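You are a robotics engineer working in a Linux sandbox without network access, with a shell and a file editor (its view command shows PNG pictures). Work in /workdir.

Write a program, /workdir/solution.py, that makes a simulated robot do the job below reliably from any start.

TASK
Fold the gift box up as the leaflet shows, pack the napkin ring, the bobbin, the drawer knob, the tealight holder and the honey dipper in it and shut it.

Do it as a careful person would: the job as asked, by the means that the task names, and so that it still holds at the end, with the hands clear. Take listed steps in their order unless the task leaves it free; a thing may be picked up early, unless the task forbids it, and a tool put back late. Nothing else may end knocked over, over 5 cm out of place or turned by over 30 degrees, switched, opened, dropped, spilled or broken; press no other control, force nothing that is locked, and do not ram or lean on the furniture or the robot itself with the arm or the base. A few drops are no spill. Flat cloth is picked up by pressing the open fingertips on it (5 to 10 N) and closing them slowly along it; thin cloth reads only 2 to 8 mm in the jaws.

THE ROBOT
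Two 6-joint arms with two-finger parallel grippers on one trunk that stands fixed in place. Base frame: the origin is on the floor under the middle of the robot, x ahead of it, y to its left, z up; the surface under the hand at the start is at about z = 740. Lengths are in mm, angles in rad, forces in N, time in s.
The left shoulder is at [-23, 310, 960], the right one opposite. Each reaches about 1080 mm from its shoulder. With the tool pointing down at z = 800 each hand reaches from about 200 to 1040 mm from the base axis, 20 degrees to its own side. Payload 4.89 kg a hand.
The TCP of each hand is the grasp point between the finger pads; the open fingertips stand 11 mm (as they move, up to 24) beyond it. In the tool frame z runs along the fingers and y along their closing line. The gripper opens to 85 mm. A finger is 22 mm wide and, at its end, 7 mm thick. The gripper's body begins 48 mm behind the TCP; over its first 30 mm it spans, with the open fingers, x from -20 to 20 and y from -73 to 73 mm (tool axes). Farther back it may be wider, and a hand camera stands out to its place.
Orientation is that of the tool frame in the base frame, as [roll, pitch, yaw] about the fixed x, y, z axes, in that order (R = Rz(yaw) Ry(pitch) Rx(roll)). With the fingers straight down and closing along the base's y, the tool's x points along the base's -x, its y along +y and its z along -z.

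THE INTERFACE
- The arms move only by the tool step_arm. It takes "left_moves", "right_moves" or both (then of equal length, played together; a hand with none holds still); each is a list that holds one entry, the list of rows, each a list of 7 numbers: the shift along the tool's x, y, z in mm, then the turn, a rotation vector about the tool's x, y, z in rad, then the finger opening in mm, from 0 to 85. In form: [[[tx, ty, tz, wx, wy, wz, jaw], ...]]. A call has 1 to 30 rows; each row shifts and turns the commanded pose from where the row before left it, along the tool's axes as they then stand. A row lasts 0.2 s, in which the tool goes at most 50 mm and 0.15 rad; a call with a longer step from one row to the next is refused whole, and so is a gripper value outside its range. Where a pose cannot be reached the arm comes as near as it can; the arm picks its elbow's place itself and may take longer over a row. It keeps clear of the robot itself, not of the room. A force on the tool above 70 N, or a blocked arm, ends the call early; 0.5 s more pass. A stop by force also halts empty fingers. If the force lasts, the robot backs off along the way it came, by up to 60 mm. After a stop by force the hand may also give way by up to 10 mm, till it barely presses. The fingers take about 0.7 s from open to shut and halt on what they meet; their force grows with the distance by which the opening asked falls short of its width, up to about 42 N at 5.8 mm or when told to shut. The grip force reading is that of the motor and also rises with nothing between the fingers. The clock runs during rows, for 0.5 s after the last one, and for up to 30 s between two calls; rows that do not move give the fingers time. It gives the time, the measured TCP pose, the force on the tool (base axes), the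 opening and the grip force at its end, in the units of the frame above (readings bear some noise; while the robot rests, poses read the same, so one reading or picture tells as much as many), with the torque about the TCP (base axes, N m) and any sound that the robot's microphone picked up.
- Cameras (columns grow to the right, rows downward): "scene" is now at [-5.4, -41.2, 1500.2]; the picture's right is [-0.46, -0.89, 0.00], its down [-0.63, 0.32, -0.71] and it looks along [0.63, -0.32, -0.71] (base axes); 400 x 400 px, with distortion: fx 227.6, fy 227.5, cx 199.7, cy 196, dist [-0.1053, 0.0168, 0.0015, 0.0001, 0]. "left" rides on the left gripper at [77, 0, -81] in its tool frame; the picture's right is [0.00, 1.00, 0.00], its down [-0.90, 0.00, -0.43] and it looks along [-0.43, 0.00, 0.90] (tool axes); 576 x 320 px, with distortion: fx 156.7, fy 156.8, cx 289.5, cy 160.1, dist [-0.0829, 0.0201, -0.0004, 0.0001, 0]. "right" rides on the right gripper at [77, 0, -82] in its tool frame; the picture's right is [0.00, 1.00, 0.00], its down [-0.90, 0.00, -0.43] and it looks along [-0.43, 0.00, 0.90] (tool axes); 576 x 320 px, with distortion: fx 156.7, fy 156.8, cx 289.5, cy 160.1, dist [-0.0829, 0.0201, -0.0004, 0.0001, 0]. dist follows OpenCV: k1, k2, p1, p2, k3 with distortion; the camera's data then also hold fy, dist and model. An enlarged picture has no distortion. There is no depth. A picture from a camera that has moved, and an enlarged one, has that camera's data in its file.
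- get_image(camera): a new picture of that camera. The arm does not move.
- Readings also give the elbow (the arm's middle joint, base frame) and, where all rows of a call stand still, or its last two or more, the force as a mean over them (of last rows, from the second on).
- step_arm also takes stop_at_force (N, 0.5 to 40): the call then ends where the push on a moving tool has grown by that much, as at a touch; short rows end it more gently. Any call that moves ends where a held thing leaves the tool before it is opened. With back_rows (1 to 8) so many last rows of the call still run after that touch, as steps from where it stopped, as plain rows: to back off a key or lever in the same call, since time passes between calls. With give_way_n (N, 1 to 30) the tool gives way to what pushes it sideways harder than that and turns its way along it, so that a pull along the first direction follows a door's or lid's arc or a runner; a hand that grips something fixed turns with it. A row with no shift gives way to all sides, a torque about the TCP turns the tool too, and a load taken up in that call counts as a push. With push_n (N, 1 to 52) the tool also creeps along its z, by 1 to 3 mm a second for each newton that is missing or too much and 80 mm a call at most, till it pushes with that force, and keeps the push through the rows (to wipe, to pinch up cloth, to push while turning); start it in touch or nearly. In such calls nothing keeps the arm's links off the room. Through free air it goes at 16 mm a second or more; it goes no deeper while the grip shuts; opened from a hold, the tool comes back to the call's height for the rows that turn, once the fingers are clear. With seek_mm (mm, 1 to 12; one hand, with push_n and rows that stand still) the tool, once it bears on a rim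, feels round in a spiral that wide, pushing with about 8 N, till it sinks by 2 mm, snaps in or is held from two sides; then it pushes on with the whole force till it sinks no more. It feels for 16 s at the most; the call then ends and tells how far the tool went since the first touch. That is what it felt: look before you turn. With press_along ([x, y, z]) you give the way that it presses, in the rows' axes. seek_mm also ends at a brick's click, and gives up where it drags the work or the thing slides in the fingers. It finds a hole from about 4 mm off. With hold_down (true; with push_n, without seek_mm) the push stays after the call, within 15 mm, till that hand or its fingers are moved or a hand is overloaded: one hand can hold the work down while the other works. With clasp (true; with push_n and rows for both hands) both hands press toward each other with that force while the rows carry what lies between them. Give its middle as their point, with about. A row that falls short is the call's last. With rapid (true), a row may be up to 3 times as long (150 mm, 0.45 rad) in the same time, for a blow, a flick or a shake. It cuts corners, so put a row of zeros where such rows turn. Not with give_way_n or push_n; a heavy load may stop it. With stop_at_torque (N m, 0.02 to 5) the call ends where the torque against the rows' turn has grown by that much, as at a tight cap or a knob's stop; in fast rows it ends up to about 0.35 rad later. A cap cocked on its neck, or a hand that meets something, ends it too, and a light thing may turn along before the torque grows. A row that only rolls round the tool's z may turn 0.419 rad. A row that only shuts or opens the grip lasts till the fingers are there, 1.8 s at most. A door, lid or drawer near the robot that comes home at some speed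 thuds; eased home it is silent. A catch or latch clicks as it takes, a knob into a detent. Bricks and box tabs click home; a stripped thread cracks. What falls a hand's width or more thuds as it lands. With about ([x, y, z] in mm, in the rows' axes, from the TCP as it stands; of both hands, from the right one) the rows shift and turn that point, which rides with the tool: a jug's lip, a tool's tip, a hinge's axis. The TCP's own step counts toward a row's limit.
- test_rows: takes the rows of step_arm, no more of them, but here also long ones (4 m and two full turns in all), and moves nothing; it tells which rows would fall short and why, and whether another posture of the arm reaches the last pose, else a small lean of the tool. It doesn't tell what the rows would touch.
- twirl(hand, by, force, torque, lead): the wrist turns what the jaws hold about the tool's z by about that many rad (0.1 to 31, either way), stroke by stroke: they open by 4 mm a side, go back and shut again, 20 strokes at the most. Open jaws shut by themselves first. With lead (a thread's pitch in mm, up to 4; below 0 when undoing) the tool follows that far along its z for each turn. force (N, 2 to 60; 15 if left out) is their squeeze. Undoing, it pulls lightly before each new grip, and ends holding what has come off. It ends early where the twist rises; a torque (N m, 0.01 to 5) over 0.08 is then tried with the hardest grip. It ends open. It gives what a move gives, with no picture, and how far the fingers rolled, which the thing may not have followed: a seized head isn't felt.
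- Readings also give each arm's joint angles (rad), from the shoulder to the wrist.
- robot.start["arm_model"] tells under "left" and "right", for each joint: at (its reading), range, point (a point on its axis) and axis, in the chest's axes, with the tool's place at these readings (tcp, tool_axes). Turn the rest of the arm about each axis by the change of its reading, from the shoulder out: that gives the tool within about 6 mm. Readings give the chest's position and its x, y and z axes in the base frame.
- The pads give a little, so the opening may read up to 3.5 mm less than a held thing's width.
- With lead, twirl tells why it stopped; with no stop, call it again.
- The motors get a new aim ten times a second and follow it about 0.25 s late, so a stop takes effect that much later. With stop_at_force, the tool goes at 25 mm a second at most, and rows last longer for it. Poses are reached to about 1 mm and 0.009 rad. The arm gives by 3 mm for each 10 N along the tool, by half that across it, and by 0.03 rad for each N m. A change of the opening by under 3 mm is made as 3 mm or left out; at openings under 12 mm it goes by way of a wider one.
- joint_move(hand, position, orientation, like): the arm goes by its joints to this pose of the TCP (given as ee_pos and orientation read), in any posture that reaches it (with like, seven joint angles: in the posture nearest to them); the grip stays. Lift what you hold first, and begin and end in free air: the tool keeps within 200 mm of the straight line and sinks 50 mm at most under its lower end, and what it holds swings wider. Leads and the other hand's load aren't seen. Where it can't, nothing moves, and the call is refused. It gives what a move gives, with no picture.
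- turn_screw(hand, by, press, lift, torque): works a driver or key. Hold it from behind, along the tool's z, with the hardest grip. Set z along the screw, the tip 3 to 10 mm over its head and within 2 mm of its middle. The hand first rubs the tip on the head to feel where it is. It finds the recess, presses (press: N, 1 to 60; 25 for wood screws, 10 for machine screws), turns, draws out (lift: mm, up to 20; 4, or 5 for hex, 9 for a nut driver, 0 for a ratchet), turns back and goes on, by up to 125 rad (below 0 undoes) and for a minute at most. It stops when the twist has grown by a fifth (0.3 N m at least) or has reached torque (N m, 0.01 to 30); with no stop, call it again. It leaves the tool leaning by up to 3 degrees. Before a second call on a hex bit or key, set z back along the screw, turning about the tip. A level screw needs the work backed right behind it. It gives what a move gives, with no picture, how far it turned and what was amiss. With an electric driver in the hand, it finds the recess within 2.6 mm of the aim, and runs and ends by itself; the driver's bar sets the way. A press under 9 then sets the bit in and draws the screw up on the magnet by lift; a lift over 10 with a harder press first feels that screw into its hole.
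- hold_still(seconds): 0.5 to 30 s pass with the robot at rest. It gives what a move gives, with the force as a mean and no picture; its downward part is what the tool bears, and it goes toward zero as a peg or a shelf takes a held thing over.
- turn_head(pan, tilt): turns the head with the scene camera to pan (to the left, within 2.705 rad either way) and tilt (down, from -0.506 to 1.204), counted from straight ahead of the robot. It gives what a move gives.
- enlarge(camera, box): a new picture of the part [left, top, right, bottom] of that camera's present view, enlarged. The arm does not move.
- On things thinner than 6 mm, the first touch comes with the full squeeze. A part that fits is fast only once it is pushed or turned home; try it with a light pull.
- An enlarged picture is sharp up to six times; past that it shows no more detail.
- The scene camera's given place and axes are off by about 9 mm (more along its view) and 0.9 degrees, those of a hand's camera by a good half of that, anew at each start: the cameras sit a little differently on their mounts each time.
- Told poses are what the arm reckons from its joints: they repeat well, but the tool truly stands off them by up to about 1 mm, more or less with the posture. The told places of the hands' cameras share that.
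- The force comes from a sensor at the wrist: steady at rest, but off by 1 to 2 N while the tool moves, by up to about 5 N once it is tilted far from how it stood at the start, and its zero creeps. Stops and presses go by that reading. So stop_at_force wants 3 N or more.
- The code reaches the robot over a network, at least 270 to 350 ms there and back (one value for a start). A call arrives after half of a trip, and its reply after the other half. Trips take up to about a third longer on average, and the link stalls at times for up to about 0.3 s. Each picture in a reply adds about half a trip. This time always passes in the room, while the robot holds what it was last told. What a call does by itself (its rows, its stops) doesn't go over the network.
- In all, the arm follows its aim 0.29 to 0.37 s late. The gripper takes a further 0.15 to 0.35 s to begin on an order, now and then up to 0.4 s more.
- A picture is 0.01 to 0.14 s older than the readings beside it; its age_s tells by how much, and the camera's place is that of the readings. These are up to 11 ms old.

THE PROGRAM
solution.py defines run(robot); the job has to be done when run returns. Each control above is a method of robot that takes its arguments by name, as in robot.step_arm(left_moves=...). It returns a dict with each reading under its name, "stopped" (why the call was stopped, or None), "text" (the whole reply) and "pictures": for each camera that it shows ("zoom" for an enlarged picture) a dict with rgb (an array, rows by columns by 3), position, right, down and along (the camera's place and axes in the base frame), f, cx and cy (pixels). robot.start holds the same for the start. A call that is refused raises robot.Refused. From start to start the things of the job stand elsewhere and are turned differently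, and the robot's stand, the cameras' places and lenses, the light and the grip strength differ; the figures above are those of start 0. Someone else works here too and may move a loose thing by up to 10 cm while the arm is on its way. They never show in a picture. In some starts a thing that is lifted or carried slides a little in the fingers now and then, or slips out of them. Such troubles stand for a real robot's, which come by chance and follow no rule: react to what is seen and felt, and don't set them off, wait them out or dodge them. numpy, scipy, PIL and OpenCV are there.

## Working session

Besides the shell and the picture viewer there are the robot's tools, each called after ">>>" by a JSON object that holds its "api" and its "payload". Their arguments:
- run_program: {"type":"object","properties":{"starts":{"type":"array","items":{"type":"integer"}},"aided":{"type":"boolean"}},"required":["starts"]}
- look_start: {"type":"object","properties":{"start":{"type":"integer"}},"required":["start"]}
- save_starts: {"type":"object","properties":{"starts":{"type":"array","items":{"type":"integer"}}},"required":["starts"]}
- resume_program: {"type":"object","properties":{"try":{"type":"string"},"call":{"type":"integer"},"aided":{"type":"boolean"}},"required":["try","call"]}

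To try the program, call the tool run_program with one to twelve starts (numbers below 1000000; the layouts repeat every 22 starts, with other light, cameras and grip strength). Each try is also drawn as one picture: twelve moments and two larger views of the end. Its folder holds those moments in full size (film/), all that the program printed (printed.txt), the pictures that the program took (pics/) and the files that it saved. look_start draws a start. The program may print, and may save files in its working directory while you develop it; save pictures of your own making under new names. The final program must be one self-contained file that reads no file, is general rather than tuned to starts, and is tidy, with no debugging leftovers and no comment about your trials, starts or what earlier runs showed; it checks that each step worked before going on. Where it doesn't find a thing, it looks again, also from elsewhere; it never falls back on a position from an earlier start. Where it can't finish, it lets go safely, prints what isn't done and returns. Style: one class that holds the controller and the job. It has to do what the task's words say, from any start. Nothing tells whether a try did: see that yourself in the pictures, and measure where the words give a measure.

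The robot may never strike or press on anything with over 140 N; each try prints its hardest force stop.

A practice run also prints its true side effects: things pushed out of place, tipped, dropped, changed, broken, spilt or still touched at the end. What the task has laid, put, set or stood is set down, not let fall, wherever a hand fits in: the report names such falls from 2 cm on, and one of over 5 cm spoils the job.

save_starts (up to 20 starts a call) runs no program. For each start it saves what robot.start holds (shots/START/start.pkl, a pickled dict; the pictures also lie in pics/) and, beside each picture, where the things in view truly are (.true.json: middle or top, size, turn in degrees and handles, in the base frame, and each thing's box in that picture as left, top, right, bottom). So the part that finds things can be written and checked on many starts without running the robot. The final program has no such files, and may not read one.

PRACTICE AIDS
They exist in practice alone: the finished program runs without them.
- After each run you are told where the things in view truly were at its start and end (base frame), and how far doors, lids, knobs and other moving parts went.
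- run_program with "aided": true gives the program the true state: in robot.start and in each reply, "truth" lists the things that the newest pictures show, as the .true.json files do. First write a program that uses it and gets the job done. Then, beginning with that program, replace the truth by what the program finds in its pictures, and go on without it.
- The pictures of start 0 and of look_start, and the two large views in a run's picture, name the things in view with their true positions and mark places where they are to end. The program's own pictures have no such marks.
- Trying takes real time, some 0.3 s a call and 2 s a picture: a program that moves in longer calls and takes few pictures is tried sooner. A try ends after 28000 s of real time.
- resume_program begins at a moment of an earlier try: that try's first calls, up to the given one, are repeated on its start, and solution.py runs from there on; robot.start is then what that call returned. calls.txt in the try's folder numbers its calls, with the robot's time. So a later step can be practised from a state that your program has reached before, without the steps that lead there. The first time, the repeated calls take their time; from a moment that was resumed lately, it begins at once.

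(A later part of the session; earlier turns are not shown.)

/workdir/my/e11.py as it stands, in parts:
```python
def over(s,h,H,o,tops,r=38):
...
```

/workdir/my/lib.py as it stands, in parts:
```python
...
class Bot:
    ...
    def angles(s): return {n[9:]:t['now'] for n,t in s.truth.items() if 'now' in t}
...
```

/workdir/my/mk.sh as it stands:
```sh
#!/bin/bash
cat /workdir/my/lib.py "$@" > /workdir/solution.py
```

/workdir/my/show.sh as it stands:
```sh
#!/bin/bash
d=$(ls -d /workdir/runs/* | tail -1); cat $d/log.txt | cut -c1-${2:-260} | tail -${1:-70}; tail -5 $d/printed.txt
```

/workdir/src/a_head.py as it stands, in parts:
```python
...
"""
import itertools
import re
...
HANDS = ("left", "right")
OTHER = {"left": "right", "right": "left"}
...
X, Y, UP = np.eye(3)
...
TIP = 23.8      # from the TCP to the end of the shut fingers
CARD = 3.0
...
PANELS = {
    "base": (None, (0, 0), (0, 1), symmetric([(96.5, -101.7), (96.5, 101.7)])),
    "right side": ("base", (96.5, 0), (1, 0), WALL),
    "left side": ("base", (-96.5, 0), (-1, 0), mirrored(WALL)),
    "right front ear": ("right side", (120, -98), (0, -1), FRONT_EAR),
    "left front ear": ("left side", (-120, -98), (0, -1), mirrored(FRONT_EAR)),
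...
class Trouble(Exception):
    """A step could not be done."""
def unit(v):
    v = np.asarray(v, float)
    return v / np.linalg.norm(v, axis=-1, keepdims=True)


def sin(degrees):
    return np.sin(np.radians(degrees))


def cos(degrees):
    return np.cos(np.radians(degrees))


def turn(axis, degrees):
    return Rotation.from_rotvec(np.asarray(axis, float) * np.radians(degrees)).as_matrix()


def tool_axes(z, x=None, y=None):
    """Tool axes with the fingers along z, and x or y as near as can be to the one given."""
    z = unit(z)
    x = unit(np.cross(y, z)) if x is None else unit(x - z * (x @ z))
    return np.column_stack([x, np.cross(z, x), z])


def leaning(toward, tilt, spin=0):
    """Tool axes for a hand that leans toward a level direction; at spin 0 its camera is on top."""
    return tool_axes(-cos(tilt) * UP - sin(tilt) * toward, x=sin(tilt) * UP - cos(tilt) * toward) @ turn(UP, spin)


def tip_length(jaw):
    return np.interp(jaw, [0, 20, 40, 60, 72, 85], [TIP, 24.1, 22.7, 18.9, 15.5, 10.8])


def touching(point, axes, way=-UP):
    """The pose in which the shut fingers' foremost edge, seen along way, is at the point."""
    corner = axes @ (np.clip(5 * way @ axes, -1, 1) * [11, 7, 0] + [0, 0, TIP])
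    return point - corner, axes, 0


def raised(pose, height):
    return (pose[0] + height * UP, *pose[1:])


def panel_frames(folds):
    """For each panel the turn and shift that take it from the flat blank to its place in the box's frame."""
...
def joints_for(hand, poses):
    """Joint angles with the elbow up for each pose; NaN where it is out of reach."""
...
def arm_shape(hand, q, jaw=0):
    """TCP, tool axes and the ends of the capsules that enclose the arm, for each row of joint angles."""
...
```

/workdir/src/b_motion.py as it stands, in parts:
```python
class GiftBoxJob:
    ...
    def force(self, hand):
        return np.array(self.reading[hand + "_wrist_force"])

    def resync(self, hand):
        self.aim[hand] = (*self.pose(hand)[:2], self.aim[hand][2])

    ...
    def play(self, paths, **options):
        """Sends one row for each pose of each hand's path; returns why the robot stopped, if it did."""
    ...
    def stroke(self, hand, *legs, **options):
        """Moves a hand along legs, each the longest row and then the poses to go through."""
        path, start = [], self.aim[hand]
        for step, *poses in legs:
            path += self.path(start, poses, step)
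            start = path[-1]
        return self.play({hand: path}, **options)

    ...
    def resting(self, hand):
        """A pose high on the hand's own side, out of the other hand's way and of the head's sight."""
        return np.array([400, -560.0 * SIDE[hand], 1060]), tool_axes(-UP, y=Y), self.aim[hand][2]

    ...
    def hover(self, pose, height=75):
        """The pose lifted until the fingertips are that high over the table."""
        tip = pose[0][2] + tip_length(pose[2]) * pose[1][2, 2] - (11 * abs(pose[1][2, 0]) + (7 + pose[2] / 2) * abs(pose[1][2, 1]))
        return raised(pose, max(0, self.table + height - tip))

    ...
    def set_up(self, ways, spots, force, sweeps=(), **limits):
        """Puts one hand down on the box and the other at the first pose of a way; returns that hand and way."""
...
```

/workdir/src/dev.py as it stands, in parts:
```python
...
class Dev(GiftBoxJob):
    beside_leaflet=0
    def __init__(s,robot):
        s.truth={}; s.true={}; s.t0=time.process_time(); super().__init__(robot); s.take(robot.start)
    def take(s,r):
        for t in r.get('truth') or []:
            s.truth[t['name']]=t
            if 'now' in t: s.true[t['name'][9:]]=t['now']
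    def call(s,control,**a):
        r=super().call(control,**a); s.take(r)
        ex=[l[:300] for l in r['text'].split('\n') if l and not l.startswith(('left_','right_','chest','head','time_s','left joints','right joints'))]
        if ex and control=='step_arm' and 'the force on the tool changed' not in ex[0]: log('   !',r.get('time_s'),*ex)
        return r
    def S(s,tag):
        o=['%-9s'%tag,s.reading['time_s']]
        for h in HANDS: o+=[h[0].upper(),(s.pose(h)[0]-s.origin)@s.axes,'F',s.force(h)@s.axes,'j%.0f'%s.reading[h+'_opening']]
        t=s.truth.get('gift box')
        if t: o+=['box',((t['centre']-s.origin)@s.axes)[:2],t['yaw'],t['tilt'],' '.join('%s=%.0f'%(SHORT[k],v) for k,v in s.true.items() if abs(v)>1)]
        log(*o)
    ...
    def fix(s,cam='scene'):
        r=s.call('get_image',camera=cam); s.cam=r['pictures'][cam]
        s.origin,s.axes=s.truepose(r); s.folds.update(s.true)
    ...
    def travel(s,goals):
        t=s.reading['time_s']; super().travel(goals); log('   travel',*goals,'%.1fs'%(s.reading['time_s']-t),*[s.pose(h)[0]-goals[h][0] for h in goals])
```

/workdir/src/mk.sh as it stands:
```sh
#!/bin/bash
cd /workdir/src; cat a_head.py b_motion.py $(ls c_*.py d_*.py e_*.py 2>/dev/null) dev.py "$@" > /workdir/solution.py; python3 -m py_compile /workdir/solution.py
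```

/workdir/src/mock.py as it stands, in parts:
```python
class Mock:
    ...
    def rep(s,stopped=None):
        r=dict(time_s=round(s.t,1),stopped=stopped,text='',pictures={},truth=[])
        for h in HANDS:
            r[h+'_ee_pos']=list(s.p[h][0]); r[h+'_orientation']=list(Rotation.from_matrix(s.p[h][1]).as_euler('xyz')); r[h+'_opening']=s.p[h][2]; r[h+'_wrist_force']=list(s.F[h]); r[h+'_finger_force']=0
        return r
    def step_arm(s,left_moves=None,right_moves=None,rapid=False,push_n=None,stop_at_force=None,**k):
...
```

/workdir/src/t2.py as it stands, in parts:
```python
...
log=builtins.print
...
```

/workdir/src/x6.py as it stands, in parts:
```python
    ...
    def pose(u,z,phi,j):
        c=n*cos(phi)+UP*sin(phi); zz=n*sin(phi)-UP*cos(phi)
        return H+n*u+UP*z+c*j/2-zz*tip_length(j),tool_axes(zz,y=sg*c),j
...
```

```bash
cd /workdir; sed -n 1,64p runs/026_start15/calls.txt | tr '\n' ';'; echo; tail -12 runs/026_start15/solution.py; cat runs/026_start15/log.txt | cut -c1-250 | head -30; tail -14 runs/025_start15/solution.py; tail -22 runs/024_start15/solution.py
```

```text
1 0.2 s get_image;2 2.7 s joint_move;3 6.0 s joint_move;4 8.3 s step_arm;5 10.1 s step_arm;6 14.5 s step_arm;7 15.7 s step_arm;8 16.0 s get_image;9 17.8 s step_arm;10 19.1 s joint_move;11 20.9 s step_arm;12 22.8 s step_arm;13 26.2 s joint_move;14 29.4 s step_arm;15 31.3 s step_arm;16 33.7 s step_arm;17 35.1 s step_arm;18 38.4 s step_arm;19 40.5 s step_arm;20 44.5 s step_arm;21 48.9 s step_arm;22 52.9 s step_arm;23 54.3 s step_arm;24 57.6 s joint_move;25 59.3 s step_arm;26 62.7 s joint_move;27 63.1 s get_image;28 65.8 s joint_move;29 68.4 s step_arm;30 70.1 s step_arm;31 72.8 s joint_move;32 74.8 s step_arm;33 76.7 s step_arm;34 83.8 s step_arm;35 85.1 s step_arm;36 88.9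 s step_arm;37 91.1 s step_arm;38 93.9 s joint_move;39 95.8 s step_arm;40 98.1 s joint_move;41 98.4 s get_image;42 102.5 s joint_move;43 104.2 s step_arm;44 106.0 s step_arm;45 108.9 s joint_move;46 110.2 s step_arm;47 112.8 s step_arm;48 114.1 s step_arm;49 115.5 s step_arm;50 116.9 s step_arm;51 118.3 s step_arm;52 119.7 s step_arm;53 121.1 s step_arm;54 125.5 s step_arm;55 128.2 s joint_move;56 130.5 s step_arm;57 133.2 s step_arm;58 134.9 s step_arm;59 136.5 s step_arm;60 137.8 s step_arm;61 142.0 s step_arm;62 143.4 s step_arm;63 145.6 s joint_move;64 145.9 s get_image;
    b.one(h,[(face(t),) for t in range(70,131,10)],step=8)
    for t in tops:
        b.one(h,[(face(t-5),),(face(t),)],step=4); s.S('t%d'%t)
        if b.force(h)[2]>40: break
    b.one(h,[(face(k),) for k in range(t-10,60,-10)]+[(at(20,80),)],step=10); s.S('back')
def run(robot):
    s=J(robot); b=s.b
    s.fix()
    s.hold('left',0,80,90,40,25)
    over(s,'right',s.W(96.5,-40,1.5),s.B[:,0],[140,150,160,170,180,190])
    over(s,'right',s.W(-96.5,-40,1.5),-s.B[:,0],[150,165,175])
    s.park('right'); s.fix(); shot(b,s.c,50); s.S('end')
box [ 519. -108.  740.] -1.0
spin 0
hold L [ 0.  95.2 27.4] F [-5.   1.6 24.6] R [ -62.5 -372.7  339.6] F [1.  0.2 0. ] box [0. 0. 1.] -1.0 0 {'right side': 71.1, 'left side': 73.2}
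t140 L [ 0.4 95.2 27.4] F [-3.7  1.3 24.9] R [ 81.2 -40.5  53.2] F [4.  1.1 5. ] box [0. 0. 1.] -1.0 0 {'right back ear': -1.9, 'right side': 135.5, 'left side': 73.2, 'right front ear': -1.9}
t150 L [ 0.4 95.2 27.4] F [-3.7  1.5 25.2] R [ 78.8 -40.5  50.8] F [6.5 1.3 9.2] box [0. 0. 1.] -1.0 0 {'right back ear': -10.7, 'right side': 140.5, 'left side': 73.2, 'right front ear': -10.7}
t160 L [ 0.4 95.2 27.4] F [-3.5  1.3 24.5] R [ 76.2 -40.6  47.7] F [ 5.5  0.7 15.1] box [0. 0. 1.] -1.0 0 {'right back ear': -24.6, 'right side': 146.0, 'left side': 73.2, 'right front ear': -24.7}
t170 L [ 0.4 95.2 27.4] F [-2.8  1.3 24.2] R [ 73.3 -40.4  42.8] F [ 2.2 -0.8 19.9] box [0. 0. 1.] -1.0 0 {'right back ear': -54.2, 'right side': 154.7, 'left side': 73.2, 'right front ear': -54.3}
t180 L [ 0.4 95.2 27.4] F [-2.5  0.9 23.5] R [ 71.8 -40.8  38.7] F [-0.6  0.1 29.6] box [0. 0. 1.] -1.0 0 {'right back ear': -78.9, 'right side': 161.3, 'left side': 73.2, 'right front ear': -78.9}
t190 L [ 0.4 95.2 27.4] F [-1.7  0.7 23.3] R [ 71.8 -40.6  38.2] F [-4.4 -3.3 41.2] box [0. 0. 1.] -1.0 0 {'right back ear': -78.9, 'right side': 161.9, 'left side': 73.2, 'right front ear': -78.9}
back L [ 0.7 95.5 27.4] F [-2.8  0.5 25.2] R [127.3 -40.6 105.6] F [ 0.9  0.9 -0.1] box [0. 0. 1.] -1.0 0 {'right back ear': -41.4, 'right side': 93.2, 'left side': 73.2, 'right front ear': -41.4}
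t150 L [ 1.1 95.6 27.4] F [-0.8  0.2 24. ] R [-77.4 -39.9  49.1] F [-9.9 -0.9 10.8] box [1. 0. 1.] -1.0 0 {'left front ear': -15.4, 'right back ear': -41.4, 'left back ear': -15.4, 'right side': 93.2, 'left side': 142.7, 'right front ear': -41.4}
t165 L [ 1.2 95.7 27.3] F [-1.1  2.3 26. ] R [-73.6 -40.   43.7] F [-11.   -1.4  19. ] box [1. 0. 1.] -1.0 0 {'left front ear': -45.2, 'right back ear': -41.4, 'left back ear': -45.2, 'right side': 93.2, 'left side': 152.2, 'right front ear': -41.4}
t175 L [ 1.3 95.7 27.3] F [-0.6  2.4 25.7] R [-71.1 -39.9  38.5] F [-11.   -2.7  21.4] box [1. 0. 1.] -1.0 0 {'left front ear': -78.3, 'right back ear': -41.4, 'left back ear': -78.3, 'right side': 93.2, 'left side': 161.1, 'right front ear': -41.4}
back L [ 1.5 95.6 27.3] F [-1.3  2.3 24.3] R [-128.5  -40.1  105.2] F [0.1 0.6 0.2] box [1. 0. 1.] -1.0 0 {'left front ear': -38.2, 'right back ear': -41.4, 'left back ear': -38.2, 'right side': 93.2, 'left side': 89.0, 'right front ear': -41.4}
box [ 520.5 -108.3  740. ] -0.994458809360053
end L [ 0.1 95.9 27.3] F [-1.8  3.  24.8] R [ -64.2 -373.3  339.7] F [0.2 0.7 0.3] box [-0.5  0.3  1. ] -1.0 0 {'left front ear': -38.2, 'right back ear': -41.4, 'left back ear': -38.2, 'right side': 93.2, 'left side': 89.0, 'right front ear': -41.4}
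        b.one(h,[(face(t),) for t in [*range(0,top,10),top]],step=7); s.S('top')
        b.one(h,[(face(t),) for t in range(top-10,50,-15)],step=12); b.one(h,[(b.cmd[h][0]+60*UP,)]); s.S('back')
def run(robot):
    s=J(robot); b=s.b
    s.park('left'); s.park('right'); s.fix()
    s.hold('left',0,60,90,35,25)
    s.ear('right',-1,-1,150)
    s.park('right'); s.park('left'); s.fix(); shot(b,s.c,50)
    s.hold('right',0,-40,270,35,25)
    s.ear('left',1,1,155); s.ear('left',-1,1,155)
    s.park('left'); s.park('right'); s.fix(); shot(b,s.c,50)
    s.hold('left',0,40,90,35,40)
    s.lift('right',s.W(0,-152,1.5),-s.B[:,1],51,160,r=38)
    s.park('right'); s.fix(); shot(b,s.W(0,-100,0),35)
        b.one(h,[(face(t),) for t in range(top-10,50,-15)],step=12); b.one(h,[(b.cmd[h][0]+60*UP,)]); s.S('back')
    def run(s):
        b=s.b; s.fix(); s.park('left')
        RR=lean(s.B,180,50,180); s.travel('right',tcp(s.W(-20,60,8),RR),RR)
        dn=list(RR.T@[0,0,-1])
        b.one('right',[(None,)]*4,push_n=12,press_along=dn)
        b.one('right',[(b.cmd['right'][0]+[-60,120,0],)],step=8,push_n=12,press_along=dn); b.cmd['right']=b.pose('right')
        b.one('right',[(b.cmd['right'][0]+[0,0,30],)]); s.fix()
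        s.hold('right',-20,0,180,50,40); s.lift('left',s.W(96.5,0,1.5),s.B[:,0],48.5,148)
        s.park('left'); s.park('right'); s.fix()
        s.hold('left',30,30,70,35,20); s.under('right',s.W(-96.5,-20,1.5),-s.B[:,0],48.5,148)
        s.park('right'); s.park('left'); s.fix(); shot(b,s.c,60)
        s.hold('right',-30,200,180,50,20)
        s.ear('left',1,-1,145); s.ear('left',-1,-1,145)
        s.park('left'); s.park('right'); s.fix(); shot(b,s.c,60)
        s.hold('right',-10,-150,180,50,20)
        s.ear('left',1,1,155); s.ear('left',-1,1,155)
        s.park('left'); s.park('right'); s.fix(); shot(b,s.c,60)
        s.hold('right',-15,40,180,45,40)
        s.lift('left',s.W(10,-152,1.5),-s.B[:,1],51,160,r=38)
        s.park('left'); shot(b,s.W(0,-100,0),40)
def run(robot): J(robot).run()
```

```bash
cd /workdir/src; cat > c_fold.py <<'E'

    # ----- folding -----

    def crease(self, name, along=0.0):
        """A point of a panel's crease, the way the panel lies when unfolded and the way it folds to."""
        parent, point, way, _ = PANELS[name]
        rotation, shift = panel_frames(self.folds)[parent]
        point = np.array([point[0] + along * abs(way[1]), point[1] + along * abs(way[0]), CARD / 2])
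        return self.at(*(rotation @ point + shift)), self.axes @ rotation @ [*way, 0], self.axes @ rotation @ UP

    @staticmethod
    def pushing(crease, radius, angles, axes, gap=0.0):
        """Poses in which shut fingers bear on a panel's outer face as it stands at these angles."""
        point, out, up = crease
        normals = [cos(a) * up - sin(a) * out for a in angles]
        return [touching(point + radius * (cos(a) * out + sin(a) * up) - (CARD / 2 + gap) * normal, axes, normal)
                for a, normal in zip(angles, normals)]

    @staticmethod
    def beside(crease, axes, far, high):
        """The pose of upright shut fingers whose inner lower edge is so far out from a crease and so high."""
        return crease[0] + crease[1] * (far + 11) + UP * (high + TIP), axes, 0

    def prise(self, hand, crease, width, axes, push):
        """Lifts a flat panel by friction on its edge, so that it stays a little way up; returns its crease as felt."""
        point, out, _ = crease
        at = functools.partial(self.beside, crease, axes)
        self.stroke(hand, (40, at(width + 7, 12)), (8, at(width + 7, 3)))
        if not self.stroke(hand, (1.5, at(width + 7, -8)), stop_at_force=3):
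            raise Trouble("the fingers did not find the table")
        floor = self.pose(hand)[0][2] - TIP - point[2] - 0.6
        self.stroke(hand, (3, at(width + 7, floor), at(width - push / 3, floor)))
        short = push / 3 + np.clip((push - self.force(hand) @ out) / 2, -5, 8)
        self.stroke(hand, (2, at(width - short, floor)))
        self.S('push')
        error = (self.pose(hand)[0] - point) @ out - 9 - width
        crease, short = (point + error * out, out, UP), short + error
        at = functools.partial(self.beside, crease, axes)
        self.stroke(hand, (20, *[at((width - short) * cos(a), floor + (width - 0.7 * short) * sin(a))
                                 for a in (2, 4, 7, 10, 13, 16, 19, 22, 26, 30, 35, 40, 45)]))
        self.S('t45')
        if self.force(hand) @ out < 0.25 * push:
            raise Trouble("slipped")
        self.stroke(hand, (12, at(0.75 * width, 0.6 * width), at(width + 4, 0.3 * width), at(width + 4, 1)))
        return crease

    def fold_flat_panel(self, name, width, radius, top, spots, dwell, push=23, along=0.0):
        """Raises a panel that lies on the table and folds it over to the angle top."""
        crease = self.crease(name, along)
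        turns = [tool_axes(-UP, x=k * crease[1]) for k in (1, -1)]
        ways = [[self.beside(crease, axes, width + 7, 75), self.beside(crease, axes, width + 7, 0),
                 *self.pushing(crease, radius, (90, top), axes)] for axes in turns]
        hand, index = self.set_up(ways, spots, min(50, 1.8 * push), [{name: 90}, {name: 140}])
        axes = turns[index]
        crease = self.prise(hand, crease, width, axes, push)
        at = functools.partial(self.beside, crease, axes)
        self.stroke(hand, (6, *[at(width * cos(a) - 5, width * (sin(a) - 0.3)) for a in (19, 28, 37, 46, 55)]),
                    (8, at(0.3 * width, 0.85 * radius), *self.pushing(crease, radius, [*range(90, top, 11), top], axes)))
        self.finish_fold(hand, name, crease, radius, top, axes, dwell)
        return hand

    def finish_fold(self, hand, name, crease, radius, top, axes, dwell):
        self.S('top')
        if dwell:
            self.call("hold_still", seconds=dwell)
            self.S('dwelt')
        back = self.pushing(crease, radius, range(top - 20, 70, -20), axes)
        self.stroke(hand, (16, *back), (30, self.hover(back[-1], 90)))
        self.S('back')
        self.folds.update(self.true)

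    def fold_overhanging_panel(self, name, width, radius, top, spots, dwell, along=0.0):
        """Folds a panel that stands out over the table's edge, from below."""
        crease = point, out, _ = self.crease(name, along)
        turns = [leaning(out, 35, spin) for spin in (180, 0, 90, -90)]
        starts = [touching(point + out * (width + 16) - 14 * UP, axes, UP - out) for axes in turns]
        ways = [[self.hover(start), *self.pushing(crease, radius, (60, top - 15), axes)] for start, axes in zip(starts, turns)]
        hand, index = self.set_up(ways, spots, 25, [{name: 90}, {name: 140}])
        axes, start = turns[index], starts[index]
        self.stroke(hand, (35, start), (10, (start[0] - 24 * out, axes, 0)),
                    (8, *self.pushing(crease, radius, [*range(0, top, 11), top], axes)))
        self.finish_fold(hand, name, crease, radius, top, axes, dwell)
        return hand

    def fold_ear(self, name, top, spots, dwell):
        point, out, inward = self.crease(name)
        crease = np.r_[point[:2], self.table + 20], out, unit(inward * [1, 1, 0])
        first = int(min(self.folds[name], 0)) - 18
        turns = [tool_axes(-UP, x=k * out) for k in (1, -1)]
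        ways = [[self.hover(way[0]), *way] for axes in turns for way in [self.pushing(crease, 38, (first, 90, top), axes)]]
        hand, index = self.set_up(ways, spots, 20, [{name: 90}, {name: 140}])
        self.stroke(hand, (30, ways[index][1]), (14, *self.pushing(crease, 38, [*range(first, top, 18), top], turns[index])))
        self.finish_fold(hand, name, crease, 38, top, turns[index], dwell)
        return hand

    def raise_front_wall(self, spots, push=21):
        """Lifts the front wall by the inner wall's edge, stands it up and bends its top over."""
        point, out, _ = self.crease("front wall")
        turns = [tool_axes(-UP, x=k * out) for k in (1, -1)]
        ways = [[self.beside((point, out), axes, *place) for place in ((108, 75), (108, 0), (0, 85), (-40, 35))] for axes in turns]
        hand, index = self.set_up(ways, spots, min(50, 1.9 * push))
        axes = turns[index]
        point = self.prise(hand, (point + 50 * out, out, UP), 51, axes, push)[0] - 50 * out
        at = functools.partial(self.beside, (point, out), axes)
        by_edge = [at(95 * cos(a), 95 * sin(a) - np.interp(a, [5, 30, 60], [9, 10, 14])) for a in (5, 8, 11, *range(15, 56, 5))]
        by_face = [at(radius * cos(a), radius * sin(a)) for a, radius in ((58, 85), (68, 86), (78, 87), (88, 88), (98, 88))]
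        self.stroke(hand, (8, *by_edge), (10, *by_face)); self.S('up')
        for a, radius in ((35, 44), (50, 43), (65, 42), (85, 41)):
            self.stroke(hand, (6, at(-radius * sin(a), 47.8 + radius * cos(a)))); self.S('psi%d' % a)
        for a, radius in ((95, 20), (110, 21), (125, 22), (140, 23)):
            self.stroke(hand, (6, at(-22 - radius * sin(a), 47.8 + radius * cos(a)))); self.S('psi%d' % a)
        self.call("hold_still", seconds=5); self.S('dwelt')
        self.stroke(hand, (14, at(-42, 50), at(-20, 70), at(10, 90), at(30, 115))); self.S('off')
        self.folds.update(self.true)
        return hand

    def roll_inner_wall(self, spots):
        """Takes the front wall between the fingers and rolls the inner wall down till its tabs click."""
        point, out, _ = self.crease("front wall")

        def astride(way, far, high, lean, jaw):
            across, along = UP * sin(lean) - out * cos(lean), -out * sin(lean) - UP * cos(lean)
            return point + out * far + UP * high + across * jaw / 2 - along * tip_length(jaw), tool_axes(along, y=way * across), jaw

        def rolled(way, angle):
            lean = np.interp(angle, [70, 170], [40, 0])
            radius = np.interp(angle, [70, 170], [36, 40])
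            far = 1 + 6.7 + radius * sin(angle) - 1.5 * cos(angle)
            return astride(way, 1, 48.5 + radius * cos(angle) + 1.5 * sin(angle) - far * np.tan(np.radians(lean)), lean, far / cos(lean))
        ways = [[astride(way, 80, 80, 40, 85), astride(way, 34, 23, 40, 85), rolled(way, 70), rolled(way, 170)] for way in (1, -1)]
        hand, index = self.set_up(ways, spots, 35)
        way = (1, -1)[index]
        self.stroke(hand, (20, astride(way, 48, 30, 40, 85)), (8, *[astride(way, *p, 40, 85) for p in ((34, 23), (24, 26), (12, 33), (1, 38))])); self.S('wall')
        self.stroke(hand, (4, astride(way, 1, 42, 40, 72), astride(way, 1, 42, 40, 60), astride(way, 1, 40, 40, 55), rolled(way, 70))); self.S('on')
        for A in ([78, 86, 95, 105], [115, 125, 135], [145, 155], [162], [170]):
            self.stroke(hand, (4, *[rolled(way, a) for a in A])); self.S('roll%d' % A[-1])
        place, axes, _ = astride(way, 1.5, 7, 0, 9.7)
        self.stroke(hand, (4, *[(place, axes, 0)] * 4)); self.S('squeeze')
        self.stroke(hand, (1, (place + 4 * out, axes, 0))); self.S('out')
        self.stroke(hand, (1, (place, axes, 0))); self.S('in')
        self.stroke(hand, (2, (place - 5 * UP, axes, 0))); self.S('down')
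        self.stroke(hand, (4, *[(place, axes, 30)] * 4)); self.S('open')
        self.stroke(hand, (30, (place + 80 * UP, axes, 30))); self.S('off')
        self.folds.update(self.true)
        return hand

    def choose(self, ways, hands=HANDS):
        """The hand and the way of working alone that leave the most room for the least travel."""
        best = (0, None)
        for hand, (index, way) in itertools.product(hands, enumerate(ways)):
            q = joints_for(hand, way)
            room = self.room(q, arm_shape(hand, q, [pose[2] for pose in way])[2]).min() - 100 * (np.abs(np.diff(q[:, 5])).max() > 2)
            effort = np.abs(q[0] - joints_for(hand, [self.pose(hand)])[0]).max()
            if room > 0 and min(room, 30) + 20 - effort > best[0]:
                best = (min(room, 30) + 20 - effort, (hand, index))
        if best[1] is None:
            raise Trouble("neither hand can work there")
        return best[1]

    def slide_blank(self, origin, heading, force=11):
        """Presses the open fingertips on the base and slides the blank to that place and heading."""
        twist = (heading - np.degrees(np.arctan2(self.axes[1, 0], self.axes[0, 0])) + 180) % 360 - 180
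        ways = []
        for spin in range(0, 360, 45):
            way = []
            for k in np.linspace(0, 1, 6):
                axes = turn(UP, k * twist) @ self.axes
                spot = self.origin + k * (origin - self.origin) + axes @ [0, 30, CARD]
                way.append((spot + tip_length(80) * UP, leaning(axes @ [cos(spin), sin(spin), 0], 0), 80))
            ways.append([self.hover(way[0]), *way])
        hand, index = self.choose(ways)
        way = ways[index]
        self.travel({hand: way[0], OTHER[hand]: self.resting(OTHER[hand])})
        self.stroke(hand, (30, raised(way[1], 12)), (8, raised(way[1], 2)))
        self.play({hand: [self.aim[hand]] * 3}, push_n=force); self.S('pressed')
        self.stroke(hand, (8, *[raised(pose, 2) for pose in way[2:]]), push_n=force); self.S('slid')
        self.resync(hand)
        self.stroke(hand, (30, self.hover(self.aim[hand], 90)))
E
sed -i 's/^import itertools/import functools\nimport itertools/' a_head.py
python3 - <<'E'
s=open('/workdir/src/dev.py').read()
s=s.replace("        log(*o)\n","        if 'wall top' in s.true and s.true['wall top']>1:\n            Q,k=panel_frames(s.true)['inner wall']; o+=['tab',(Q@[0,-205,1.5]+k-[0,-101.7,0])[1:]]\n        log(*o)\n")
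s=s.replace("for h in HANDS: o+=[h[0].upper(),(s.pose(h)[0]-s.origin)@s.axes,'F',s.force(h)@s.axes,'j%.0f'%s.reading[h+'_opening']]","for h in HANDS:\n            if h==s.holder: o+=['hold%.0f'%s.force(h)[2]]\n            elif s.pose(h)[0][2]<1000: o+=[h[0].upper(),(s.pose(h)[0]-s.origin)@s.axes,'F',s.force(h)@s.axes,'j%.0f/%.0f'%(s.reading[h+'_opening'],s.reading[h+'_finger_force'])]")
s=s.replace("o=['%-9s'%tag,s.reading['time_s']]","o=['%-8s'%tag,'#%d'%s.ncall,s.reading['time_s']]").replace("    beside_leaflet=0\n","    beside_leaflet=0; ncall=0\n").replace("r=super().call(control,**a); s.take(r)","r=super().call(control,**a); s.take(r); s.ncall+=1")
open('/workdir/src/dev.py','w').write(s)
E
cat > x7.py <<'E'
def run(robot):
    s=Dev(robot); s.edge=(X,410.); s.fix()
    s.slide_blank(np.array([512,-110,740.]),-6); s.fix(); s.S('slid')
    s.slide_blank(np.array([512,-60,740.]),0); s.fix(); s.S('slid')
    base=[(x,y,3) for x in (-20,0,20) for y in (-80,-40,40,80)]
    s.fold_flat_panel('right side',48.5,38,176,base,25); s.fix()
    s.fold_overhanging_panel('left side',48.5,38,175,base,25); s.fix()
    back=[(x,y,3) for x in (-20,0,20) for y in (20,50,80)]
    s.fold_ear('right front ear',172,back,2); s.fold_ear('left front ear',172,back,2); s.fix()
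    s.raise_front_wall(back)
    s.roll_inner_wall(back)
E
./mk.sh x7.py; cat mock.py | head -50; cat t2.py
```

```text
class Mock:
    """Kinematic stand-in for the robot."""
    class Refused(Exception): pass
    def __init__(s,poses=None):
        D=tool_axes(-UP,y=Y)
        s.p=poses or {'left':[np.array([470.,0,1010]),D,85.],'right':[np.array([534.,-582,1018]),D,85.]}
        s.t=0; s.F={h:np.zeros(3) for h in HANDS}; s.start=s.rep(); s.calls=0; s.worst=99
    def rep(s,stopped=None):
        r=dict(time_s=round(s.t,1),stopped=stopped,text='',pictures={},truth=[])
        for h in HANDS:
            r[h+'_ee_pos']=list(s.p[h][0]); r[h+'_orientation']=list(Rotation.from_matrix(s.p[h][1]).as_euler('xyz')); r[h+'_opening']=s.p[h][2]; r[h+'_wrist_force']=list(s.F[h]); r[h+'_finger_force']=0
        return r
    def step_arm(s,left_moves=None,right_moves=None,rapid=False,push_n=None,stop_at_force=None,**k):
        s.calls+=1; n=0
        for h,m in(('left',left_moves),('right',right_moves)):
            if not m: continue
            n=len(m[0]); assert 1<=n<=30
            s.F[h]=UP*(push_n or 0)
            for r in m[0]:
                assert np.linalg.norm(r[:3])<=(150 if rapid else 50) and np.linalg.norm(r[3:6])<=(.45 if rapid else .15),(r,rapid)
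                assert 0<=r[6]<=85
                p,R,_=s.p[h]; s.p[h]=[p+R@r[:3],R@Rotation.from_rotvec(r[3:6]).as_matrix(),r[6]]
                q=joints_for(h,[s.p[h]])[0]
                assert np.all(q>JOINT_LOW)&np.all(q<JOINT_HIGH),(h,q,s.p[h][0])
                if stop_at_force and s.p[h][0][2]<740+TIP: s.t+=2; return s.rep('the force on the tool changed')
        s.t+=n*.2+.9; return s.rep()
    def get_image(s,camera): s.t+=.4; return s.rep()
    enlarge=None
import os; os.chdir('/tmp')
exec(open('/workdir/solution.py').read()); exec(open('/workdir/src/mock.py').read())
log=builtins.print
Dev.fix=lambda s,c=0:s.true.update({'front wall':90}); Dev.shot=lambda *a:0; Dev.S=lambda *a:0
_p=Dev.prise; Dev.prise=lambda s,*a:(True,a[1]) if _p(s,*a) else 0
B=turn(UP,-1.05); c=np.array([521.,-107.5,740])
m=Mock({'left':list(touching(c+B@[0,80,3],leaning(B@Y,40))),'right':[c+B@[0,-98,38],tool_axes(-UP,y=Y),10.]})
run(m); print(m.t,m.calls)
```

>>> {"api": "run_program", "payload": {"starts": [15], "aided": true}}

```text
start 15: the program crashed; ended at 46 s after 24 calls; force stops 0; side effects: gift box is still touched; picture: runs/037_start15/film.png
truly, at the start (base frame, mm): gift box middle [572.0, -210.0, 741.0], turned 2.0 degrees; napkin ring middle [588.0, -507.0, 751.0], turned -19.0 degrees; gift box inside top [572.0, -208.0, 743.0], turned 2.0 degrees; bobbin middle [582.0, -606.0, 752.0], turned -6.0 degrees; drawer knob middle [480.0, -468.0, 752.0], turned -158.0 degrees; tealight holder middle [787.0, -406.0, 751.0], turned -83.0 degrees; honey dipper middle [879.0, -550.0, 751.0], turned -16.0 degrees; gift box left front ear middle [457.0, -342.0, 741.0], turned to -0.0 degrees (shut 90.0, open 0.0); gift box back wall middle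 [567.0, -84.0, 741.0], turned to -0.0 degrees (shut 90.0, open 0.0); gift box lid middle [563.0, 36.0, 741.0], turned to 0.0 degrees (shut 90.0, open 0.0); gift box inner wall middle [579.0, -390.0, 741.0], turned to 0.0 degrees (shut 90.0, open 0.0); gift box left lid wing middle [452.0, 35.0, 741.0], turned to 0.0 degrees (shut 90.0, open 0.0); gift box left back ear middle [447.0, -90.0, 741.0], turned to 0.0 degrees (shut 90.0, open 0.0); gift box right lid wing middle [673.0, 44.0, 741.0], turned to 0.0 degrees (shut 90.0, open 0.0); gift box right back ear middle [688.0, -80.0, 741.0], turned to 0.0 degrees (shut 90.0, open 0.0); gift box wall top middle [578.0, -363.0, 741.0], turned to 0.0 degrees (shut 90.0, open 0.0)
truly, at the end (base frame, mm): gift box middle [511.0, -78.0, 741.0], turned -2.0 degrees; napkin ring middle [588.0, -507.0, 751.0], turned -19.0 degrees; gift box inside top [511.0, -77.0, 743.0], turned -2.0 degrees; bobbin middle [582.0, -606.0, 752.0], turned -6.0 degrees; drawer knob middle [480.0, -468.0, 752.0], turned -158.0 degrees; tealight holder middle [787.0, -406.0, 751.0], turned -83.0 degrees; honey dipper middle [879.0, -550.0, 751.0], turned -16.0 degrees; gift box front wall middle [507.0, -204.0, 742.0], turned to 0.0 degrees (shut 90.0, open 0.0); gift box right side middle [631.0, -82.0, 744.0], turned to 5.8 degrees (shut 90.0, open 0.0); gift box wall top middle [506.0, -231.0, 742.0], turned to -0.0 degrees (shut 90.0, open 0.0); gift box inner wall middle [505.0, -258.0, 742.0], turned to -0.0 degrees (shut 90.0, open 0.0); gift box right front ear middle [627.0, -210.0, 744.0], turned to 0.0 degrees (shut 90.0, open 0.0); gift box left front ear middle [386.0, -202.0, 742.0], turned to 0.0 degrees (shut 90.0, open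 0.0); gift box right back ear middle [635.0, 43.0, 744.0], turned to 0.0 degrees (shut 90.0, open 0.0); gift box left side middle [390.0, -74.0, 742.0], turned to 0.0 degrees (shut 90.0, open 0.0); gift box back wall middle [515.0, 47.0, 741.0], turned to 0.0 degrees (shut 90.0, open 0.0)
truly, parts that move: gift box left front ear turns from 90 (shut) to 0 (open) degrees: -0 at the start, -0 to -0 on the way, 0 at the end; gift box back wall turns from 90 (shut) to 0 (open) degrees: -0 at the start, -0 to -0 on the way, 0 at the end; gift box lid turns from 90 (shut) to 0 (open) degrees: 0 at the start, 0 to 0 on the way, 0 at the end; gift box inner wall turns from 90 (shut) to 0 (open) degrees: 0 at the start, 0 to 0 on the way, -0 at the end; gift box left lid wing turns from 90 (shut) to 0 (open) degrees: 0 at the start, 0 to 0 on the way, 0 at the end; gift box left back ear turns from 90 (shut) to 0 (open) degrees: 0 at the start, 0 to 0 on the way, 0 at the end; gift box right lid wing turns from 90 (shut) to 0 (open) degrees: 0 at the start, 0 to 0 on the way, 0 at the end; gift box right back ear turns from 90 (shut) to 0 (open) degrees: 0 at the start, 0 to 0 on the way, 0 at the end
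Traceback (most recent call last):
  File "solution.py", line 717, in run
    s.fold_flat_panel('right side',48.5,38,176,base,25); s.fix()
    ~~~~~~~~~~~~~~~~~^^^^^^^^^^^^^^^^^^^^^^^^^^^^^^^^^^
  File "solution.py", line 533, in fold_flat_panel
    crease = self.prise(hand, crease, width, axes, push)
  File "solution.py", line 521, in prise
    raise Trouble("slipped")
<run_path>.Trouble: slipped
```

```bash
cd /workdir; my/show.sh 100 220
```

```text
   travel left right 2.4s [-0.3 -0.1 -0.1] [-0.7 -0.4  0.4]
pressed  #4 5.7 L [ 0.3 28.8 14.5] F [-2.4  1.8 11. ] j82/5 box [-0.  -0.1] 2.0 0 
   ! 9.7 stopped in row 15 (left hand): the held thing left the tool; the commanded pose is now the measured one
slid     #6 10.9 L [-51.  130.7  15.5] F [-1.  -1.5  3.3] j80/1 box [-52.1  77. ] -4.0 0 
slid     #8 12.4 L [ -5.4  53.6 100.7] F [-0.1  0.2  0.2] j80/0 box [ 0.2 -0.3] -4.0 0 
   travel left right 2.3s [-0.7  0.3 -2.6] [-0.6 -0.2  0.3]
pressed  #11 18.1 L [ 0.7 29.8 15. ] F [-2.6  0.6 10.6] j81/4 box [ 0.2 -0.3] -4.0 0 
slid     #12 21.8 L [-11.  102.5  14.4] F [-1.7 -3.4 11.4] j82/7 box [-7.9 55.3] -3.0 0 
   ! 23.1 stopped in row 3 (left hand): the held thing left the tool; the commanded pose is now the measured one
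slid     #16 25.7 L [ -1.9  46.6 103. ] F [0.2 0.1 0.1] j79/0 box [-0.3  0.3] -3.0 0 
plan left 1 spot [ -0. -80.   3.] az 280 tilt 35 room 30 cpu 1.92
   travel left right 5.2s [-0.5  0.4 -0.1] [-1.   0.6  0.4]
push     #23 41.6 L [152.8   2.3  25.2] F [20.4  2.3  0.3] j0/16 hold44 box [-1.3  0.2] -2.0 0 RS=2
t45      #24 46.1 L [133.7   0.1  51.4] F [1.  0.1 1. ] j0/20 hold41 box [-2.3  0.2] -2.0 0 RS=6
  File "solution.py", line 533, in fold_flat_panel
    crease = self.prise(hand, crease, width, axes, push)
  File "solution.py", line 521, in prise
    raise Trouble("slipped")
<run_path>.Trouble: slipped
```

```bash
cd /workdir/src; sed -n 16,25p ../runs/037_start15/calls.txt | tr '\n' ';'; python3 - <<'E'
s=open('c_fold.py').read()
a=s.index("    def prise("); b=s.index("    def fold_flat_panel")
s=s[:a]+'''    def prise(self, hand, crease, width, axes, push):
        """Lifts a flat panel by friction on its edge, so that it stays a little way up; returns its crease as felt."""
        point, out, _ = crease
        at = functools.partial(self.beside, crease, axes)
        self.stroke(hand, (40, at(width + 7, 12)), (8, at(width + 7, 3)))
        if not self.stroke(hand, (1.5, at(width + 7, -8)), stop_at_force=3):
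            raise Trouble("the fingers did not find the table")
        floor = self.pose(hand)[0][2] - TIP - point[2] - 1.2
        self.S('floor %.1f' % floor)
        for attempt in range(4):
            short = push / 3
            self.stroke(hand, (10, at(width + 6, floor)), (4, at(width - short, floor)))
            self.S('push0')
            short += np.clip((push - self.force(hand) @ out) / 1.7, -5, 8)
            self.stroke(hand, (3, at(width - short, floor)))
            self.S('push')
            error = (self.pose(hand)[0] - crease[0]) @ out - 9 - width
            crease, short = (crease[0] + error * out, out, UP), short + error
            at = functools.partial(self.beside, crease, axes)
            self.stroke(hand, (20, *[at((width - short) * cos(a), floor + (width - 0.7 * short) * sin(a))
                                     for a in (4, 10, 17, 25, 34, 45)]))
            self.S('t45')
            lifted = self.force(hand) @ out > 0.25 * push
            self.stroke(hand, (12, at(0.75 * width, 0.6 * width), at(width + 4, 0.3 * width), at(width + 4, 1)))
            self.S('rest')
            if lifted:
                return crease
        raise Trouble("a panel could not be lifted off the table")

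'''+s[b:]
open('c_fold.py','w').write(s)
s=open('x7.py').read()
s=s.replace("    s.slide_blank(np.array([512,-110,740.]),-6); s.fix(); s.S('slid')\n    s.slide_blank(np.array([512,-60,740.]),0); s.fix(); s.S('slid')\n","")
open('x8.py','w').write(s)
E
./mk.sh x8.py
```

```text
16 26.1 s get_image;17 30.9 s step_arm;18 32.7 s step_arm;19 34.3 s step_arm;20 36.1 s step_arm;21 38.1 s step_arm;22 40.2 s step_arm;23 41.6 s step_arm;24 46.1 s step_arm;
```

>>> {"api": "resume_program", "payload": {"try": "037_start15", "call": 16, "aided": true}}

```text
start 15: the program ran to its end; ended at 252 s after 75 calls; force stops 0; side effects: gift box is still touched; picture: runs/038_start15/film.png
truly, at the start (base frame, mm): gift box middle [572.0, -210.0, 741.0], turned 2.0 degrees; napkin ring middle [588.0, -507.0, 751.0], turned -19.0 degrees; gift box inside top [572.0, -208.0, 743.0], turned 2.0 degrees; bobbin middle [582.0, -606.0, 752.0], turned -6.0 degrees; drawer knob middle [480.0, -468.0, 752.0], turned -158.0 degrees; tealight holder middle [787.0, -406.0, 751.0], turned -83.0 degrees; honey dipper middle [879.0, -550.0, 751.0], turned -16.0 degrees; gift box left front ear middle [457.0, -342.0, 741.0], turned to -0.0 degrees (shut 90.0, open 0.0); gift box back wall middle [567.0, -84.0, 741.0], turned to -0.0 degrees (shut 90.0, open 0.0); gift box lid middle [563.0, 36.0, 741.0], turned to 0.0 degrees (shut 90.0, open 0.0); gift box inner wall middle [579.0, -390.0, 741.0], turned to 0.0 degrees (shut 90.0, open 0.0); gift box left lid wing middle [452.0, 35.0, 741.0], turned to 0.0 degrees (shut 90.0, open 0.0); gift box left back ear middle [447.0, -90.0, 741.0], turned to 0.0 degrees (shut 90.0, open 0.0); gift box right lid wing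 middle [673.0, 44.0, 741.0], turned to 0.0 degrees (shut 90.0, open 0.0); gift box right back ear middle [688.0, -80.0, 741.0], turned to 0.0 degrees (shut 90.0, open 0.0); gift box wall top middle [578.0, -363.0, 741.0], turned to 0.0 degrees (shut 90.0, open 0.0)
truly, at the end (base frame, mm): gift box middle [498.0, -52.0, 741.0], turned -9.0 degrees; napkin ring middle [588.0, -507.0, 751.0], turned -19.0 degrees; gift box inside top [498.0, -50.0, 743.0], turned -9.0 degrees; bobbin middle [582.0, -606.0, 752.0], turned -6.0 degrees; drawer knob middle [480.0, -468.0, 752.0], turned -158.0 degrees; tealight holder middle [787.0, -406.0, 751.0], turned -83.0 degrees; honey dipper middle [879.0, -550.0, 751.0], turned -16.0 degrees; gift box back wall middle [518.0, 73.0, 741.0], turned to 0.0 degrees (shut 90.0, open 0.0); gift box left side middle [405.0, -37.0, 766.0], turned to 95.7 degrees (shut 90.0, open 0.0); gift box front wall middle [478.0, -176.0, 742.0], turned to 0.5 degrees (shut 90.0, open 0.0); gift box left back ear middle [405.0, 83.0, 767.0], turned to -43.7 degrees (shut 90.0, open 0.0); gift box wall top middle [474.0, -203.0, 742.0], turned to -1.2 degrees (shut 90.0, open 0.0); gift box right side middle [596.0, -67.0, 765.0], turned to 82.9 degrees (shut 90.0, open 0.0); gift box inner wall middle [470.0, -228.0, 748.0], turned to 16.9 degrees (shut 90.0, open 0.0); gift box right front ear middle [575.0, -193.0, 765.0], turned to 1.5 degrees (shut 90.0, open 0.0); gift box left front ear middle [366.0, -151.0, 767.0], turned to -43.6 degrees (shut 90.0, open 0.0)
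truly, parts that move: gift box left front ear turns from 90 (shut) to 0 (open) degrees: -0 at the start, -76.6 to -0 on the way, -43.6 at the end; gift box back wall turns from 90 (shut) to 0 (open) degrees: -0 at the start, -0 to 0.1 on the way, 0 at the end; gift box lid turns from 90 (shut) to 0 (open) degrees: 0 at the start, 0 to 0 on the way, 0 at the end; gift box inner wall turns from 90 (shut) to 0 (open) degrees: 0 at the start, 0 to 41.9 on the way, 16.9 at the end; gift box left lid wing turns from 90 (shut) to 0 (open) degrees: 0 at the start, 0 to 0 on the way, 0 at the end; gift box left back ear turns from 90 (shut) to 0 (open) degrees: 0 at the start, -76.6 to 0 on the way, -43.7 at the end; gift box right lid wing turns from 90 (shut) to 0 (open) degrees: 0 at the start, 0 to 0 on the way, 0 at the end; gift box right back ear turns from 90 (shut) to 0 (open) degrees: 0 at the start, -78.9 to 0 on the way, -45.1 at the end
```

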